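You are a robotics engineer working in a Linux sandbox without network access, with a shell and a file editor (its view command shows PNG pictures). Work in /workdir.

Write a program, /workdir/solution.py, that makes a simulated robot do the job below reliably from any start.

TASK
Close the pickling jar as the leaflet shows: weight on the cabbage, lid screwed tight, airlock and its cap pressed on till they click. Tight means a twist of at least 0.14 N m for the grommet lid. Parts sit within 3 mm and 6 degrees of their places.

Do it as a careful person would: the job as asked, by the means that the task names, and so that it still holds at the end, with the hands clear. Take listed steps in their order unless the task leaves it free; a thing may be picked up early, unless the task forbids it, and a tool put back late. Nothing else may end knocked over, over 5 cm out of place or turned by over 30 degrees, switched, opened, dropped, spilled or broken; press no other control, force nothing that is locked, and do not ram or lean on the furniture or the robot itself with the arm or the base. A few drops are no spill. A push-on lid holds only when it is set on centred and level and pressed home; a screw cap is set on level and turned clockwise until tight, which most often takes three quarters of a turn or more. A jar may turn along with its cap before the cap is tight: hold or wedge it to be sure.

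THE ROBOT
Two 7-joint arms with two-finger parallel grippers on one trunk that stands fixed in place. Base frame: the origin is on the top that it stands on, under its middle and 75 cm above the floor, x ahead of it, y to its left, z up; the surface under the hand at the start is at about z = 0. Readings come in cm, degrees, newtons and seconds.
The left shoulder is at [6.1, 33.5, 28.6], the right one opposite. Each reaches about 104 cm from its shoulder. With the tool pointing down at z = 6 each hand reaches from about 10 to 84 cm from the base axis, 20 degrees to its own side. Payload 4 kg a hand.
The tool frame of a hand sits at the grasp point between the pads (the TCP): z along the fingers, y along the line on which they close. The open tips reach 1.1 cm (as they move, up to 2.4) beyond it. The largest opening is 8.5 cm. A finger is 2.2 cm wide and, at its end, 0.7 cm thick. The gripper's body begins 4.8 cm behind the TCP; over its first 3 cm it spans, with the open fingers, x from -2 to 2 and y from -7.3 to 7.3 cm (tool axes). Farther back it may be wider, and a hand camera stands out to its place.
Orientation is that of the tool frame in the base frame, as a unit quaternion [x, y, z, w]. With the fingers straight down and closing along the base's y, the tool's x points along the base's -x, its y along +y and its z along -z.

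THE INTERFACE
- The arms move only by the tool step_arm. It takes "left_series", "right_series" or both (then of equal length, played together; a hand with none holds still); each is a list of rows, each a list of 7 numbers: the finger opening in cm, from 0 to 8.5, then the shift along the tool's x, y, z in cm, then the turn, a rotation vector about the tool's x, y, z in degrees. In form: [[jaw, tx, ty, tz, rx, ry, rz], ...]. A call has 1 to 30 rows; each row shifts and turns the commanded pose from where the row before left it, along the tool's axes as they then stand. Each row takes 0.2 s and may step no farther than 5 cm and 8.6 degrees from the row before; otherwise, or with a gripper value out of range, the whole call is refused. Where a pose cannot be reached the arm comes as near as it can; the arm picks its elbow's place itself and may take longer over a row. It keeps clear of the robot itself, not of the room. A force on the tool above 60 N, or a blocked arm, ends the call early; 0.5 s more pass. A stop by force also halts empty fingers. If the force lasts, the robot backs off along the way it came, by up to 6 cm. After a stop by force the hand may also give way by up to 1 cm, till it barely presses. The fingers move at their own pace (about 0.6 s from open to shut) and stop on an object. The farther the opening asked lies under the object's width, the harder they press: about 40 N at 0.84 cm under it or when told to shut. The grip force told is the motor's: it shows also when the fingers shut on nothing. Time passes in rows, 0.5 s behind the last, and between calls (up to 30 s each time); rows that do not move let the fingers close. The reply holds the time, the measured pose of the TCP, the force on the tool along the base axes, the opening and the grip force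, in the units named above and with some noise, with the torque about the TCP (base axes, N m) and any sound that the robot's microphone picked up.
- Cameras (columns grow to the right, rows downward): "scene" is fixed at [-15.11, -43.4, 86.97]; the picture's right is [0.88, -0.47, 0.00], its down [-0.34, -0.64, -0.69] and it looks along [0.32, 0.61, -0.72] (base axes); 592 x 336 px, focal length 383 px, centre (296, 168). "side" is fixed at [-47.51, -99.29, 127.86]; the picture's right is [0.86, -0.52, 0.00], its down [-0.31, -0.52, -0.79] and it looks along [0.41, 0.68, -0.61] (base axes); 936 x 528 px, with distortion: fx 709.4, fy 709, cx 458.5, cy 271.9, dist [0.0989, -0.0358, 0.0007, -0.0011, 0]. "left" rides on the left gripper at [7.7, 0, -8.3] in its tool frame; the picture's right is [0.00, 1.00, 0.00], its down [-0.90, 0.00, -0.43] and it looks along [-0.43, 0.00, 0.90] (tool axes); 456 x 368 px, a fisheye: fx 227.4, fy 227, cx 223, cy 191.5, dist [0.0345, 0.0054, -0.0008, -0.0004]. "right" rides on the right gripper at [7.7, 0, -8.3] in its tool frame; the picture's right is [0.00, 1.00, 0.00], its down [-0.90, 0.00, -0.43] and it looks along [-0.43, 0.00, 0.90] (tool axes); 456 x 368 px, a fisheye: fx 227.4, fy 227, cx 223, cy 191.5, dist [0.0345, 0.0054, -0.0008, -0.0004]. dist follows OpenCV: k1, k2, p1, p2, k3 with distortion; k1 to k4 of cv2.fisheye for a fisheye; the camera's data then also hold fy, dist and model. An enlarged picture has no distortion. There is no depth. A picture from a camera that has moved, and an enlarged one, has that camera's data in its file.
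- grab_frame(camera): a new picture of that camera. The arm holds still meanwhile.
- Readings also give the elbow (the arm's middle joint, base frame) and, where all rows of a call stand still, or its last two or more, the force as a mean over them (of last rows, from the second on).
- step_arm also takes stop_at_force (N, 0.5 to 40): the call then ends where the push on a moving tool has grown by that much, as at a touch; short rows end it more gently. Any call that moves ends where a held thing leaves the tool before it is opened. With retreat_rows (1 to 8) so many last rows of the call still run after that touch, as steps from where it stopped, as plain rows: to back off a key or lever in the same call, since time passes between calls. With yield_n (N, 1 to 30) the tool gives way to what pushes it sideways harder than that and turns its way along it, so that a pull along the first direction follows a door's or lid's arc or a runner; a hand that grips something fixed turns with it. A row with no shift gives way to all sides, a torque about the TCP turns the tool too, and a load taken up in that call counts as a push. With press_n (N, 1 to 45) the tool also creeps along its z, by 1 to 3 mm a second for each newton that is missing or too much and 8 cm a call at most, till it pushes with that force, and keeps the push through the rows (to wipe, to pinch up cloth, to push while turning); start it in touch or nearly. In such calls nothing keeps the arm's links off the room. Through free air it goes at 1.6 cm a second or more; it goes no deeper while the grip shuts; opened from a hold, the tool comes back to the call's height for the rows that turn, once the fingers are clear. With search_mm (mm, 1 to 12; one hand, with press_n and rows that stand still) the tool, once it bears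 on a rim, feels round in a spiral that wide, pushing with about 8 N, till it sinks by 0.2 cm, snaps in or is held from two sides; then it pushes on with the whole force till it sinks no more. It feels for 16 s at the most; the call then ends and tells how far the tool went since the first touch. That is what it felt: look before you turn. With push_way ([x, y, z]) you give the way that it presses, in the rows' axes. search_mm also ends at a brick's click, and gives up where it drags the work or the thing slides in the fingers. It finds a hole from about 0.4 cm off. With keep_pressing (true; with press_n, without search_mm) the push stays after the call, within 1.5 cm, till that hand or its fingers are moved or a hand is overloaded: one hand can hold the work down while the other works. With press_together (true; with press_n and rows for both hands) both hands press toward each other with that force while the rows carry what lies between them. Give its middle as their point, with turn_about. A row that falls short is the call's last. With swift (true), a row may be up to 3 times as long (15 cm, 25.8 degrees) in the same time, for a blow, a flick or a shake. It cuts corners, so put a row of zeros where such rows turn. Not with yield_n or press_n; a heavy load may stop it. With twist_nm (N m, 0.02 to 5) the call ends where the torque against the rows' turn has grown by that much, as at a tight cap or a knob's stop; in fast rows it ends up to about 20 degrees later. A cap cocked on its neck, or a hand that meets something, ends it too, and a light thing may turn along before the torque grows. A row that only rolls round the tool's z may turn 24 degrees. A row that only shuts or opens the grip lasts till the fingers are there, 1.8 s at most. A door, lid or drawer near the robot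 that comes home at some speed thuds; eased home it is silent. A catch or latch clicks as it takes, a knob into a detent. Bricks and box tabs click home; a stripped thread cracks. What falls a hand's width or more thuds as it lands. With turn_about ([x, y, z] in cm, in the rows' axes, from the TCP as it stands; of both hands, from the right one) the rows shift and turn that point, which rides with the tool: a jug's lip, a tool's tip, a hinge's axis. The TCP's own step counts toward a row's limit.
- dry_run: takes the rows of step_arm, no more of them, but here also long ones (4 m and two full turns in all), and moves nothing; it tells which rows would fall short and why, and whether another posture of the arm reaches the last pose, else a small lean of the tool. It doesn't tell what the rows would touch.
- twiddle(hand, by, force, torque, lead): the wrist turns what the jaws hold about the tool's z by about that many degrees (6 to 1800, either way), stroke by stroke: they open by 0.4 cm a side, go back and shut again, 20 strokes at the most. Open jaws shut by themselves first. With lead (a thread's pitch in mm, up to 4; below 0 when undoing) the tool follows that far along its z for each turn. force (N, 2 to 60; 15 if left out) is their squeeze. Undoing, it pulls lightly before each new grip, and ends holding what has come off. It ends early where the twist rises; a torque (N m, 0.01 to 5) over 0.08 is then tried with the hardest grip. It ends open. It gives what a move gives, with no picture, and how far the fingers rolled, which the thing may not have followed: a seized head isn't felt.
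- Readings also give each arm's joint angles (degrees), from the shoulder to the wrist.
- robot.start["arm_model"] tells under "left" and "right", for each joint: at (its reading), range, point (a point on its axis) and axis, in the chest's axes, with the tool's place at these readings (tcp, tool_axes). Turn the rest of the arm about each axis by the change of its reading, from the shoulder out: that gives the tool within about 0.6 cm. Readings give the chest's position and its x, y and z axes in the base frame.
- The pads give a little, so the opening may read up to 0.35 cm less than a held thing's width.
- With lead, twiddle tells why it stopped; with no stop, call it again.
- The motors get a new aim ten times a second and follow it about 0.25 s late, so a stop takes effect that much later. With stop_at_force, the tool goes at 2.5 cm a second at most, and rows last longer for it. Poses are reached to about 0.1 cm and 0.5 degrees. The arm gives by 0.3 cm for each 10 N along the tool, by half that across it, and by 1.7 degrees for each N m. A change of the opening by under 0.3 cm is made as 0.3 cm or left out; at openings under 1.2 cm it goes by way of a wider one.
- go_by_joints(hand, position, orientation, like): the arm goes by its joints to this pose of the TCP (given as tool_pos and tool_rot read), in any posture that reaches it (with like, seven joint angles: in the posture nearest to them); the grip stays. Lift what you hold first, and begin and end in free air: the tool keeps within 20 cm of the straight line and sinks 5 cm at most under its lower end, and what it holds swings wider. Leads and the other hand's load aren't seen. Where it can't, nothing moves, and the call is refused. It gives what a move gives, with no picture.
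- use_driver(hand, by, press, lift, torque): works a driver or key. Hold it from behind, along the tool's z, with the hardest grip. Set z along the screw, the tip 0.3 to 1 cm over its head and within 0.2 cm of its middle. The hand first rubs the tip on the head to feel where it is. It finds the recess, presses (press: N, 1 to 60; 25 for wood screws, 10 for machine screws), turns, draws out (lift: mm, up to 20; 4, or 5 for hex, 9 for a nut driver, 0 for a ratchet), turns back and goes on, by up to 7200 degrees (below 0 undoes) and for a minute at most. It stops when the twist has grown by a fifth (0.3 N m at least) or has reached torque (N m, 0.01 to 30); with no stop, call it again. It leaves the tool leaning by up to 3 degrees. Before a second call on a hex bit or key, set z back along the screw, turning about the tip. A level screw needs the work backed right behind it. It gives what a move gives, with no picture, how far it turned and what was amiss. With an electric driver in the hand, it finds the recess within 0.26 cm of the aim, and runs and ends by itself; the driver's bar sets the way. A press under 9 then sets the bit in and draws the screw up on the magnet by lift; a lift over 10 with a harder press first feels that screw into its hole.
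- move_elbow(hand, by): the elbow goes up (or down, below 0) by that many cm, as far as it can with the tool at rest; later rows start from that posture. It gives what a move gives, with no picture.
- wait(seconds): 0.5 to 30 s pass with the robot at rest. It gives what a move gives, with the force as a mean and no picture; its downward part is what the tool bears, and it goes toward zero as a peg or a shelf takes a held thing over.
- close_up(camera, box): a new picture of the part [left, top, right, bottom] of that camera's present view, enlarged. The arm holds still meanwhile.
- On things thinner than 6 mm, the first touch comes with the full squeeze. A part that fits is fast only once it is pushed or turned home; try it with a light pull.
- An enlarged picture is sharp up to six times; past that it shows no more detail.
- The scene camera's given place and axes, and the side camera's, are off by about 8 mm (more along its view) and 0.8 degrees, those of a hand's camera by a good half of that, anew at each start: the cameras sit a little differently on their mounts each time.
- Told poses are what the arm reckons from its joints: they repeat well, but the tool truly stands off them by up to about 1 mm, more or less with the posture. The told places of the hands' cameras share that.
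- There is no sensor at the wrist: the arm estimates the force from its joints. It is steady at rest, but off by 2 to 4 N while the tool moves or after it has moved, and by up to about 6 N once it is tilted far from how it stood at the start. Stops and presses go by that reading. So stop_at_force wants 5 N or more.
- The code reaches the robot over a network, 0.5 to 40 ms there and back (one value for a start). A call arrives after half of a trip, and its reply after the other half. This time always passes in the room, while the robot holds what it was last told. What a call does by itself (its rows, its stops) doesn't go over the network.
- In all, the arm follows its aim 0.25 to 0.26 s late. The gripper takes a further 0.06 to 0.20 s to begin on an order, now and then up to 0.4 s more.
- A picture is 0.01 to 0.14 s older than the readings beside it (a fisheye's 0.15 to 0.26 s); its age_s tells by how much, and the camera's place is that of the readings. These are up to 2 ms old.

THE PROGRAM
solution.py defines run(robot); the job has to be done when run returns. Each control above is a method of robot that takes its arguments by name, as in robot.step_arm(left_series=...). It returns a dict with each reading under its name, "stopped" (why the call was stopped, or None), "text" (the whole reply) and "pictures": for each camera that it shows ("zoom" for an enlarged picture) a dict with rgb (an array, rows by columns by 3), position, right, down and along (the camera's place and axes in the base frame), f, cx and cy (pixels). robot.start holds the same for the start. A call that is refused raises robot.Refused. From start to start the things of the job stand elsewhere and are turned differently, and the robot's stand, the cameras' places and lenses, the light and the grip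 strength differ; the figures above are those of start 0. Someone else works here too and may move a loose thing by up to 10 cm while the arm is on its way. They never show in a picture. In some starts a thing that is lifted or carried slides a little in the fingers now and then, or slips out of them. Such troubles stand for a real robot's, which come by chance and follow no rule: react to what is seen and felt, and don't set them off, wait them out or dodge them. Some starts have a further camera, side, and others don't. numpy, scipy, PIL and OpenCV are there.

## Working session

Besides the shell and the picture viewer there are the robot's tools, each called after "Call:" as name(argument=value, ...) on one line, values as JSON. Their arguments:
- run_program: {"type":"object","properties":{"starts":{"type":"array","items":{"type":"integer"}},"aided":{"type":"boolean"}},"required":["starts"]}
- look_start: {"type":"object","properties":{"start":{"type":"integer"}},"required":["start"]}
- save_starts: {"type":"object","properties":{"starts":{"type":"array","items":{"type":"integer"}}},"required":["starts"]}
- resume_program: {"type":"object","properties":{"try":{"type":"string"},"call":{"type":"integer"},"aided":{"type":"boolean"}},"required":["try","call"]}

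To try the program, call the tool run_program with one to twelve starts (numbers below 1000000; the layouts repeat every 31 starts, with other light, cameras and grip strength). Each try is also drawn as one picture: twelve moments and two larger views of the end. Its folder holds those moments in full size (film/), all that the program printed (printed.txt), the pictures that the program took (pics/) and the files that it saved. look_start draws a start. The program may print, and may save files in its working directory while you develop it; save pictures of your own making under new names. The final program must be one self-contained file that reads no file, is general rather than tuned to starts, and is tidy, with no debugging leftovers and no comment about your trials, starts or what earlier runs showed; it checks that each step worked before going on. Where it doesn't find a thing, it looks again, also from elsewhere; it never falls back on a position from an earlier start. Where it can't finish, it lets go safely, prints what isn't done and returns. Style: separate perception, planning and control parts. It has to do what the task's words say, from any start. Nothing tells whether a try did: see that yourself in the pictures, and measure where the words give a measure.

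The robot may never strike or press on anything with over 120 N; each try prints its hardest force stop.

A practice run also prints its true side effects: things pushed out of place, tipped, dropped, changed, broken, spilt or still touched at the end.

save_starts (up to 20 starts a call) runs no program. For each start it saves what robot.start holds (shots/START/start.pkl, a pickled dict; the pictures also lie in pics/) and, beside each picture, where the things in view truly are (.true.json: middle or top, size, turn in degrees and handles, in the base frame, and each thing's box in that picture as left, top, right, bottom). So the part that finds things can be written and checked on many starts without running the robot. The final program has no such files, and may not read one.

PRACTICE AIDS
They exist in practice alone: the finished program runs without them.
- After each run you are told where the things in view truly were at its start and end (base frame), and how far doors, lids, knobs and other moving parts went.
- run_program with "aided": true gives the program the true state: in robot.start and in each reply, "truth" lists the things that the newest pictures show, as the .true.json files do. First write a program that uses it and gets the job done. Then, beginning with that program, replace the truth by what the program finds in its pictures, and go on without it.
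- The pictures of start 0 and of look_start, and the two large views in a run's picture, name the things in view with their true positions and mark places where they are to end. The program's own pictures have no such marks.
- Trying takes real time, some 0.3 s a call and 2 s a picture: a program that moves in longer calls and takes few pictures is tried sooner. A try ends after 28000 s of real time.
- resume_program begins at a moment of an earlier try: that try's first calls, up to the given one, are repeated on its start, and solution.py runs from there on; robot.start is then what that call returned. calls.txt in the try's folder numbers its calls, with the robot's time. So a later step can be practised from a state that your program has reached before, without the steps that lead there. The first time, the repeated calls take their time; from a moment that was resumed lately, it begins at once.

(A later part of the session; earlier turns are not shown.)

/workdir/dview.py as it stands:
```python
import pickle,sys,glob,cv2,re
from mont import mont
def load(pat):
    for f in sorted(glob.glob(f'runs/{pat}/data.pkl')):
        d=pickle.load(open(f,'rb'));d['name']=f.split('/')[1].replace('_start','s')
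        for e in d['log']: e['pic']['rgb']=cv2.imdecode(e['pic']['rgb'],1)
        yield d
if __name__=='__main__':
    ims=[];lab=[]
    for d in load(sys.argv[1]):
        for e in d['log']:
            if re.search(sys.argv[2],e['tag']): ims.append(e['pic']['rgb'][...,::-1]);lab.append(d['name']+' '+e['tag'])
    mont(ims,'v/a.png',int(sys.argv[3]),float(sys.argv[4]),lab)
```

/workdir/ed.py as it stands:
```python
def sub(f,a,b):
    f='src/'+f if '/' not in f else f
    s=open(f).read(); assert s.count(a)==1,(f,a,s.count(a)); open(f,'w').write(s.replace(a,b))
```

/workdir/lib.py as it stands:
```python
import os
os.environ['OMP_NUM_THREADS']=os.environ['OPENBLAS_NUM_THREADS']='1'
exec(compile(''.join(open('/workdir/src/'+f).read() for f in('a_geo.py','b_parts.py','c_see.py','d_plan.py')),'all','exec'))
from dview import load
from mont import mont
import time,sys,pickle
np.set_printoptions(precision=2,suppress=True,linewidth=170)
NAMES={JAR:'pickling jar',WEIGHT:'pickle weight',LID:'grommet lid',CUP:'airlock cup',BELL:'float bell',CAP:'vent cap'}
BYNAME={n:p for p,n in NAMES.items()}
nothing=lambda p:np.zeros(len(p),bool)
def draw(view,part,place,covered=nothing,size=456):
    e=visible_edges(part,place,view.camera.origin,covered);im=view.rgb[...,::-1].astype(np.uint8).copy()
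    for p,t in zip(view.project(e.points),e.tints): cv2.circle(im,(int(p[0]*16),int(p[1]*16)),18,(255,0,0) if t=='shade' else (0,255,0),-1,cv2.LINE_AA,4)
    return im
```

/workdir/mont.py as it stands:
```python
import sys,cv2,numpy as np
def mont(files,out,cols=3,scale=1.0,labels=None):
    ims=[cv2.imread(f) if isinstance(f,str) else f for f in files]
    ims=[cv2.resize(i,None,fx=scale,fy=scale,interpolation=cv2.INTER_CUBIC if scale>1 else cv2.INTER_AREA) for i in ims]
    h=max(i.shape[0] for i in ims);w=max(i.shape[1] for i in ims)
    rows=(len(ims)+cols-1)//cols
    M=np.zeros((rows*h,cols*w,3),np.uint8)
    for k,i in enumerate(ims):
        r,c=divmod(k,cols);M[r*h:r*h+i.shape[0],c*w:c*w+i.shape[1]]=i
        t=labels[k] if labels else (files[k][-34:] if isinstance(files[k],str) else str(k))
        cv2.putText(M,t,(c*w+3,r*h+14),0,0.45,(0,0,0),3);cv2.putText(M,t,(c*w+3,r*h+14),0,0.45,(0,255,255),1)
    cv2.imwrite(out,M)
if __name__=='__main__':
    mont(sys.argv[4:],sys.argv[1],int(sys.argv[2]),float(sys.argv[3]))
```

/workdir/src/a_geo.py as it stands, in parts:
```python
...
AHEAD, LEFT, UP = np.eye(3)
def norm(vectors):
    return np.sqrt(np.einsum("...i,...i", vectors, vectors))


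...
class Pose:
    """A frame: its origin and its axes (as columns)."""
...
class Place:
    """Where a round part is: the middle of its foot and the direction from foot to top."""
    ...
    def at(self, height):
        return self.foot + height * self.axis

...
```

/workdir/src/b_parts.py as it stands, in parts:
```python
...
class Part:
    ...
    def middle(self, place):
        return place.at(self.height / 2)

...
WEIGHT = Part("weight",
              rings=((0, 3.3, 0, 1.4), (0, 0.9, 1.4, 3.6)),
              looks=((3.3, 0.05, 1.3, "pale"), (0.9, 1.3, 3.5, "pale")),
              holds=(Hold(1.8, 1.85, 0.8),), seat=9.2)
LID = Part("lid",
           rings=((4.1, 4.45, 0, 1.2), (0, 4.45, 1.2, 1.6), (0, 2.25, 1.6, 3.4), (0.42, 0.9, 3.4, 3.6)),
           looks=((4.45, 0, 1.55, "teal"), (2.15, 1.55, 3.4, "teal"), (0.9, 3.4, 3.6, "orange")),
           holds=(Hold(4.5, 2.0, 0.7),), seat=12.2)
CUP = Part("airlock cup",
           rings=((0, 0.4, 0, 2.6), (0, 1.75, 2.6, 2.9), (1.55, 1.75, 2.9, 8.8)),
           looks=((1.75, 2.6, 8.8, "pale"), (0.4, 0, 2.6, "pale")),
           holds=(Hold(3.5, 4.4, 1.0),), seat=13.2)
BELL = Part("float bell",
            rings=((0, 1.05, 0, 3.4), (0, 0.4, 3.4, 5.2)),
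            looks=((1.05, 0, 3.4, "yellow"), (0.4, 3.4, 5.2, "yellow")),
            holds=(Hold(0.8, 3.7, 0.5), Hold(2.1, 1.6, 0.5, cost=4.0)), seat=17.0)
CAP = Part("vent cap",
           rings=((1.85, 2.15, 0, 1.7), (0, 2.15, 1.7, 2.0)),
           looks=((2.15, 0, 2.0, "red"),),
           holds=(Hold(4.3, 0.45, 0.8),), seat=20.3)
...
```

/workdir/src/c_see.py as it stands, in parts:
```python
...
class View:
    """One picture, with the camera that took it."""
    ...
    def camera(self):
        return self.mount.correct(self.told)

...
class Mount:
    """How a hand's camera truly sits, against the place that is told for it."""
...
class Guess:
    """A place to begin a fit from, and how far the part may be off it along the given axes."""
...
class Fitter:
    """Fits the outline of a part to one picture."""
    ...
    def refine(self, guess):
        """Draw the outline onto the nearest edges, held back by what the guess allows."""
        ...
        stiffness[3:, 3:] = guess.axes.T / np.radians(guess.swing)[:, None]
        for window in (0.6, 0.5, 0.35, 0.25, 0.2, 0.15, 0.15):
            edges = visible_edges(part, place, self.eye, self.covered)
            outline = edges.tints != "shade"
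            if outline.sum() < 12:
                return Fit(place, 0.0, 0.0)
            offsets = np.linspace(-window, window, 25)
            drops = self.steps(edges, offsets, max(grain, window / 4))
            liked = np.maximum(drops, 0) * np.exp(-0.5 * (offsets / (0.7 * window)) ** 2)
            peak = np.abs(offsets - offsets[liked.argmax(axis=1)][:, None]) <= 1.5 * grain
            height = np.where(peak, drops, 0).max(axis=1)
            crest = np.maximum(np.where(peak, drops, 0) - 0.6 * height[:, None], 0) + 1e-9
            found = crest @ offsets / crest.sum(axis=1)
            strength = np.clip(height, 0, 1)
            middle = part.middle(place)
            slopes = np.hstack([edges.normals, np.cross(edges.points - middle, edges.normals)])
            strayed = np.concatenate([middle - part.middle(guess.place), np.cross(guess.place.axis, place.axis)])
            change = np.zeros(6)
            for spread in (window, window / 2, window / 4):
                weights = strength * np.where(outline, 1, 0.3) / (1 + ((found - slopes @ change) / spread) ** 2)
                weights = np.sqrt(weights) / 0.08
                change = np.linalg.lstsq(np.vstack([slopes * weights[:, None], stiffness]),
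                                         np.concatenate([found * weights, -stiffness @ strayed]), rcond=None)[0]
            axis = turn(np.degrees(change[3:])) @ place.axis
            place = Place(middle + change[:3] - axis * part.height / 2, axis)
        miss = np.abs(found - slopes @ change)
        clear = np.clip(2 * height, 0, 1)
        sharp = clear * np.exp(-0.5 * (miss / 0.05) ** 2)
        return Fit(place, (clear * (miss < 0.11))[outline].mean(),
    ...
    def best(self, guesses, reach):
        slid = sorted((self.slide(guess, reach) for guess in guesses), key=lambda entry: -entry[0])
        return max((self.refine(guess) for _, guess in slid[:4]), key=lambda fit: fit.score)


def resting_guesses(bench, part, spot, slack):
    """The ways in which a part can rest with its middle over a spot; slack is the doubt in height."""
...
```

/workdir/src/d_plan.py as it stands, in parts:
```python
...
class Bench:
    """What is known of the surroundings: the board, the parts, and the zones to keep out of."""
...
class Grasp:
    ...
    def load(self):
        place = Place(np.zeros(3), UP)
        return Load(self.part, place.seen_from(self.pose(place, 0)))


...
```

```bash
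cd /workdir && python3 - <<'E'
from ed import sub
sub('b_parts.py','looks=((4.45, 0, 1.55, "teal")','looks=((4.5, 0, 1.55, "teal")')
sub('b_parts.py','((4.1, 4.45, 0, 1.2), (0, 4.45, 1.2, 1.6)','((4.1, 4.5, 0, 1.2), (0, 4.5, 1.2, 1.6)')
E
python3 t3.py | cut -c1-220; cat > t4.py <<'E'
from lib import *
CAL=pickle.load(open('cal.pkl','rb'));rng=np.random.default_rng(1);ims=[];lab=[];R={};PL={}
for d in load('01[67]*'):
    T=d['truth'];m=Mount();m.error=CAL[d['name']];bench=Bench();bench.board=Pose(np.array([*T['pickling board']['centre'][:2],0]),np.eye(3))
    for e in d['log']:
        if e['tag']=='survey' or not re.search(sys.argv[1],e['tag']): continue
        kind,n=e['tag'].split(' ',1);p=BYNAME[n];c=np.array(T[n]['centre']);v=View(e['pic'],m);t0=time.time()
        F=Fitter(v,p,nothing);f=F.best(resting_guesses(bench,p,c+rng.normal(0,.5,3),.15),2.5);err=p.middle(f.place)-c
        g=F.refine(Guess(f.place,np.eye(3),(3,3,3),(1,1,30)));sc=norm(c-v.camera.origin)/norm(p.middle(g.place)-v.camera.origin)
        R.setdefault(e['tag'],[]).append([*err,f.place.tilt-T[n]['tilt'],f.quality,f.score,sc,time.time()-t0]);PL.setdefault(d['name'],{})[n]=(f.place.foot,f.place.axis)
        if norm(err)>.25 or f.quality<.8 or abs(f.place.tilt-T[n]['tilt'])>3: ims.append(draw(v,p,f.place));lab.append('%s %s q%.2f e%.2f t%.0f/%d'%(d['name'],kind,f.quality,norm(err),f.place.tilt,T[n]['tilt']))
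for k,r in sorted(R.items()):
    r=np.array(r);print('%-20s'%k,len(r),'mean',r.mean(0)[:4],'max',np.abs(r).max(0)[:4],'qmin %.2f smin %.2f scale %.3f+-%.3f t %.1f'%(r[:,4].min(),r[:,5].min(),np.median(r[:,6]),r[:,6].std(),r[:,7].mean()))
if sys.argv[1]=='.': pickle.dump(PL,open('places.pkl','wb'))
print(len(ims))
if ims: mont(ims[:20],'v/a.png',5,.8,lab)
E
sed -i 's/import time,sys,pickle/import time,sys,pickle,re/' lib.py; python3 t4.py .
```

```text
016s11 q0.99 [ 0.13 -0.46  0.45  0.14  0.14 -0.29] worst 0.05 [-0.06  0.04  0.03] board [0.95 0.91 0.76] [0. 0.] 0.0 2.4s 0/0.3 0/0.3 0/0.3 3/2.4 0/0.3 0/0.4
016s4 q0.99 [ 0.19  0.11 -0.4   0.33  0.06  0.13] worst 0.04 [-0.01 -0.04  0.02] board [0.94 0.89 0.66] [-0.25  0.  ] -0.5 2.4s 0/0.4 0/0.3 0/0.0 2/0.9 0/0.3 0/0.5
017s31 q0.99 [ 0.09 -0.22  0.03  0.25  0.35  0.11] worst 0.03 [ 0.02 -0.    0.01] board [0.64 0.92 0.92] [-0.25  0.  ] 0.0 2.2s 0/0.8 0/0.3 0/0.3 1/0.2 0/0.5 0/0.4
017s32 q0.99 [-0.15  0.16 -0.03 -0.13  0.21  0.12] worst 0.03 [-0.03 -0.03  0.  ] board [0.93 0.91 0.8 ] [-0.1  -0.25] 1.0 2.1s 0/0.5 0/0.5 0/0.5 0/2.3 0/0.2 0/0.2
017s34 q1.00 [-0.36 -0.06 -0.07  0.24 -0.34  0.05] worst 0.04 [-0.02  0.01  0.01] board [0.64 0.95 0.94] [-0.25  0.25] 0.5 2.4s 0/0.4 0/0.2 0/0.2 1/0.4 0/0.1 0/0.1
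017s36 q1.00 [-0.4   0.62  0.1   0.16  0.22 -0.33] worst 0.07 [0.14 0.03 0.01] board [0.92 0.91 0.83] [ 0.3 -0.2] 0.0 2.4s 0/0.9 0/0.1 0/0.2 1/0.4 0/0.0 0/0.3
017s39 q1.00 [ 0.15  0.06  0.41 -0.02 -0.18 -0.43] worst 0.03 [ 0.02 -0.02  0.01] board [0.76 0.91 0.97] [-0.25  0.  ] 0.0 2.2s 0/1.0 0/0.3 0/0.3 1/2.2 0/0.3 3/0.4
017s40 q0.99 [-0.16 -0.57  0.75  0.27 -0.04 -0.17] worst 0.04 [0.01 0.02 0.03] board [0.9  0.9  0.66] [ 0.   -0.25] 0.0 1.8s 0/0.6 1/0.1 0/0.2 4/0.2 0/0.3 0/0.1
017s43 q0.97 [ 0.28  0.31  0.51 -0.    0.08  0.03] worst 0.06 [ 0.04 -0.03  0.02] board [0.72 0.92 0.86] [-0.25 -0.25] -0.5 1.8s 0/1.4 1/0.5 0/0.3 0/1.7 0/0.2 0/0.5
017s44 q1.00 [-0.11 -0.11  0.77 -0.03 -0.05  0.01] worst 0.04 [ 0.03 -0.04  0.01] board [0.69 0.91 0.93] [0. 0.] 0.5 1.7s 0/1.0 0/0.1 0/0.1 3/1.7 0/0.8 0/0.3
017s45 q0.99 [-0.17  0.45 -1.24  0.17 -0.23  0.11] worst 0.04 [-0.06  0.07 -0.  ] board [0.6  0.91 0.91] [-0.25  0.  ] 0.5 1.6s 0/0.4 0/0.1 0/0.2 1/0.9 0/0.8 0/0.4
017s46 q1.00 [ 0.5   0.02  0.75  0.54 -0.22 -0.09] worst 0.06 [-0.   -0.04  0.04] board [0.65 0.95 0.97] [0. 0.] 0.0 1.7s 0/0.3 0/0.1 0/0.1 2/0.6 0/0.9 0/0.1
017s47 q1.00 [-0.71 -0.41 -0.02 -0.06 -0.11  0.31] worst 0.05 [ 0.03 -0.06  0.01] board [0.92 1.   1.  ] [-0.1  0.1] 0.0 1.8s 0/0.1 0/0.3 1/0.1 0/2.0 0/1.0 0/0.2
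017s48 q1.00 [ 0.39  0.11  0.55 -0.02 -0.15  0.43] worst 0.26 [ 0.04 -0.15 -0.01] board [0.96 0.95 0.64] [ 0.   -0.75] 0.5 1.7s 0/0.4 0/0.6 0/0.3 0/0.9 0/0.4 0/0.7
far airlock cup      15 mean [-0.    0.03 -0.19 -0.04] max [0.27 0.15 0.93 2.17] qmin 0.92 smin 0.63 scale 0.992+-0.005 t 0.3
far float bell       16 mean [ 0.02  0.01  0.03 -1.26] max [0.35 0.16 0.11 4.29] qmin 0.96 smin 0.62 scale 1.006+-0.008 t 0.3
far grommet lid      14 mean [-0.02 -0.03  0.18  0.42] max [0.3  0.18 0.34 0.65] qmin 1.00 smin 0.81 scale 1.005+-0.003 t 0.1
far pickle weight    14 mean [-0.04 -0.02 -0.08  0.17] max [0.19 0.47 0.18 0.37] qmin 1.00 smin 0.73 scale 0.997+-0.003 t 0.1
far pickling jar     20 mean [-0.04 -0.05  0.52  0.27] max [0.2  0.52 0.62 0.53] qmin 0.71 smin 0.44 scale 1.024+-0.008 t 0.1
far vent cap         15 mean [-0.02 -0.02  0.    0.19] max [0.15 0.49 0.24 1.31] qmin 0.99 smin 0.82 scale 1.001+-0.003 t 0.1
near airlock cup     14 mean [ 0.02  0.07 -0.16 -0.16] max [0.18 0.39 0.29 5.61] qmin 0.88 smin 0.71 scale 0.990+-0.007 t 0.4
near float bell      14 mean [ 0.01  0.01 -0.03 -0.09] max [0.14 0.12 0.22 3.94] qmin 0.98 smin 0.66 scale 0.996+-0.006 t 0.4
near grommet lid     70 mean [ 0.01 -0.02  0.02  0.4 ] max [0.18 0.37 0.11 0.62] qmin 0.97 smin 0.79 scale 1.000+-0.002 t 0.1
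near pickle weight   14 mean [-0.    0.   -0.15  0.11] max [0.16 0.11 0.2  0.23] qmin 1.00 smin 0.74 scale 0.991+-0.002 t 0.1
near pickling jar    28 mean [-0.03 -0.03  0.23  0.42] max [0.29 0.38 0.71 0.87] qmin 0.58 smin 0.23 scale 1.012+-0.008 t 0.1
near vent cap        14 mean [-0.02 -0.02 -0.09 -0.32] max [0.11 0.21 0.21 7.13] qmin 0.98 smin 0.82 scale 0.994+-0.006 t 0.1
65
```

View /workdir/v/a.png

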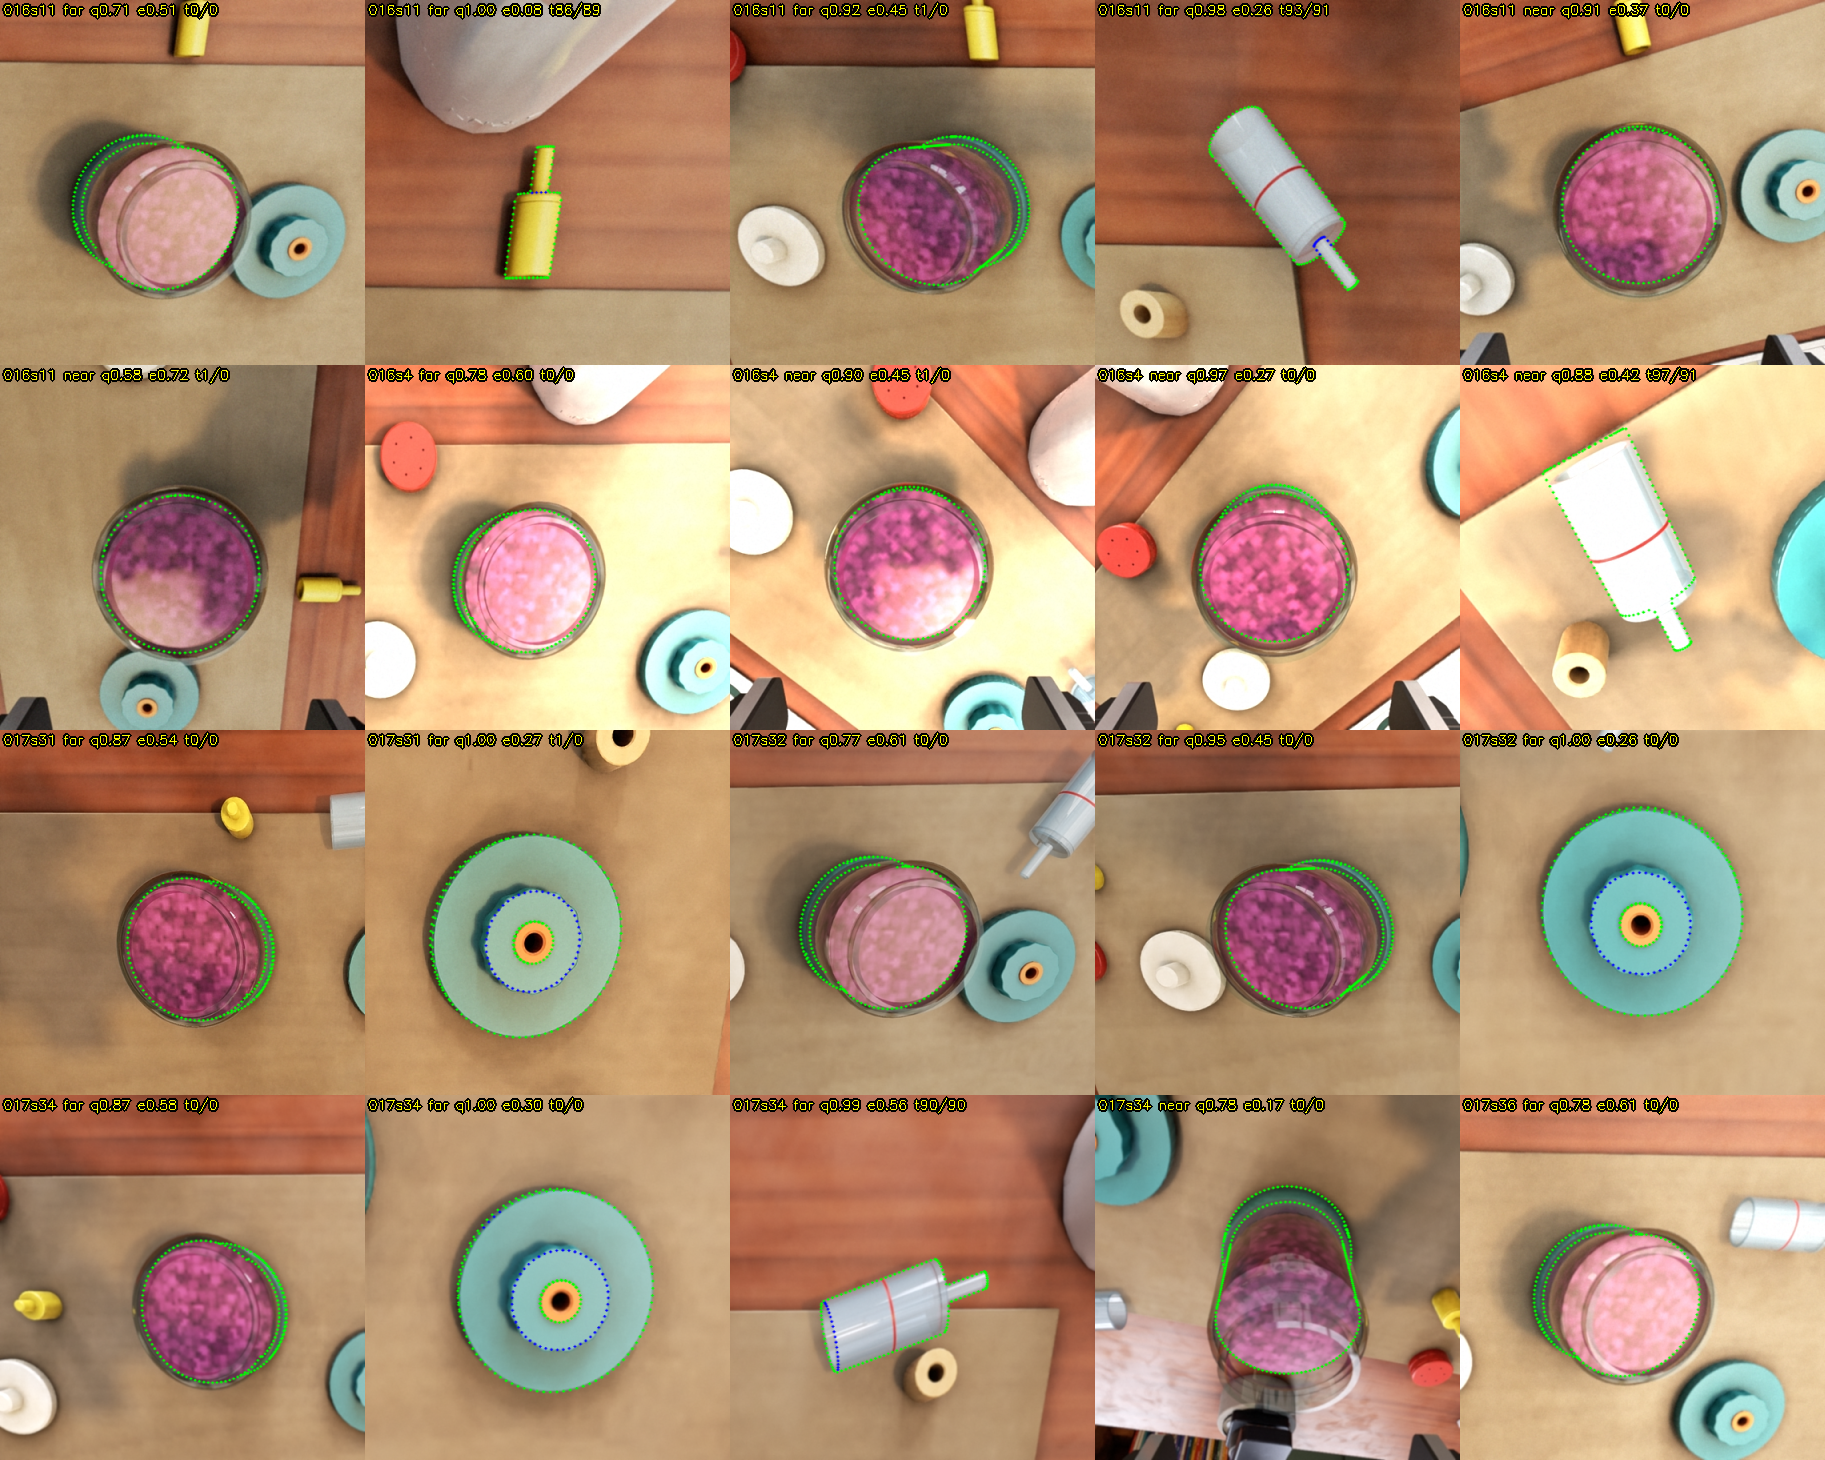

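```bash
cd /workdir && python3 - <<'E'
from ed import sub
sub('c_see.py','''            liked = np.maximum(drops, 0) * np.exp(-0.5 * (offsets / (0.7 * window)) ** 2)
''','''            summits = drops >= cv2.dilate(drops, np.ones((1, 5), np.uint8))
            liked = summits * np.tanh(np.maximum(drops, 0)) * np.exp(-0.5 * (offsets / (0.7 * window)) ** 2)
''')
sub('c_see.py','weights = np.sqrt(weights) / 0.08','weights = np.sqrt(weights / len(weights)) / 0.012')
E
cat > t5.py <<'E'
from lib import *
CAL=pickle.load(open('cal.pkl','rb'));PL=pickle.load(open('places.pkl','rb'));D={}
for d in load('017*'):
    if d['name'] in('017s48','017s36'): continue
    T=d['truth'];m=Mount();m.error=CAL[d['name']]
    for e in d['log']:
        if e['tag'].startswith('near'):
            n=e['tag'][5:];p=BYNAME[n];a=PL[d['name']][n][1];a=UP if T[n]['tilt']==0 else a
            D.setdefault(p,[]).append((View(e['pic'],m),Place(np.array(T[n]['centre'])-a*p.height/2,a)))
def ev(p,looks,data):
    q=replace(p,looks=tuple(map(tuple,looks)));s=[];E=[]
    global JAR
    old=JAR
    if p is JAR: JAR=q
    for v,pl in data:
        f=Fitter(v,q,nothing).refine(Guess(pl,np.eye(3),(1,1,.02),(.2,.2,5) if pl.tilt<1 else(1,1,5)));s.append(f.score);E.append(f.place.at(p.height/2)-pl.at(p.height/2))
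    JAR=old
    return np.mean(s),np.sqrt((np.array(E)**2).mean(0)),np.abs(E).max(0)
for p,free in((JAR,[(0,0),(0,2),(1,0),(1,1),(1,2)]),(WEIGHT,[(0,0),(0,1),(0,2),(1,0),(1,2)]),(CUP,[(0,0),(0,1),(0,2),(1,0),(1,1)]),(BELL,[(0,0),(0,1),(0,2),(1,0),(1,2)]),(CAP,[(0,0),(0,1),(0,2)]),(LID,[(0,0),(0,1),(0,2),(2,0),(2,2)])):
    data=D[p][::3] if p is LID else D[p];L=[list(l) for l in p.looks];best=ev(p,L,data);print(p.name,best)
    for st in(.08,.04,.02):
        for i,j in free:
            for sg in(1,-1):
                for _ in range(3):
                    M=[list(l) for l in L];M[i][j]=round(M[i][j]+sg*st,2);r=ev(p,M,data)
                    if r[0]>best[0]+.002: best,L=r,M
                    else: break
    print('   ',L,best,flush=True)
E
timeout 560 python3 t5.py
```

```text
jar (np.float64(0.4763974071183549), array([0.06, 0.05, 0.  ]), array([0.18, 0.11, 0.  ]))
    [[4.61, 1.3, 9.2, 'purple'], [5.18, 0.38, 1.3, 'teal']] (np.float64(0.651292494873566), array([0.05, 0.04, 0.  ]), array([0.13, 0.08, 0.  ]))
weight (np.float64(0.7530478561277664), array([0.03, 0.04, 0.  ]), array([0.06, 0.12, 0.  ]))
    [[3.3, 0.29, 1.18, 'pale'], [0.9, 1.3, 3.42, 'pale']] (np.float64(0.8688448599388495), array([0.03, 0.03, 0.  ]), array([0.05, 0.09, 0.  ]))
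airlock cup (np.float64(0.7761391995924327), array([0.04, 0.04, 0.  ]), array([0.09, 0.09, 0.  ]))
    [[1.73, 2.66, 8.8, 'pale'], [0.4, 0.08, 2.6, 'pale']] (np.float64(0.8779847318369907), array([0.05, 0.05, 0.  ]), array([0.08, 0.08, 0.  ]))
float bell (np.float64(0.8297382258965778), array([0.05, 0.04, 0.  ]), array([0.09, 0.07, 0.  ]))
    [[1.05, 0.04, 3.32, 'yellow'], [0.4, 3.4, 5.2, 'yellow']] (np.float64(0.8642312141178298), array([0.05, 0.04, 0.  ]), array([0.11, 0.07, 0.  ]))
vent cap (np.float64(0.8831633541561212), array([0.05, 0.05, 0.  ]), array([0.12, 0.11, 0.  ]))
    [[2.15, 0.16, 1.96, 'red']] (np.float64(0.9108326924559549), array([0.05, 0.05, 0.  ]), array([0.12, 0.11, 0.  ]))
lid (np.float64(0.8068470679485111), array([0.03, 0.05, 0.  ]), array([0.07, 0.11, 0.  ]))
    [[4.5, 0.24, 1.63, 'teal'], [2.15, 1.55, 3.4, 'teal'], [0.92, 3.4, 3.58, 'orange']] (np.float64(0.8521876946160702), array([0.03, 0.05, 0.  ]), array([0.07, 0.1 , 0.  ]))
```

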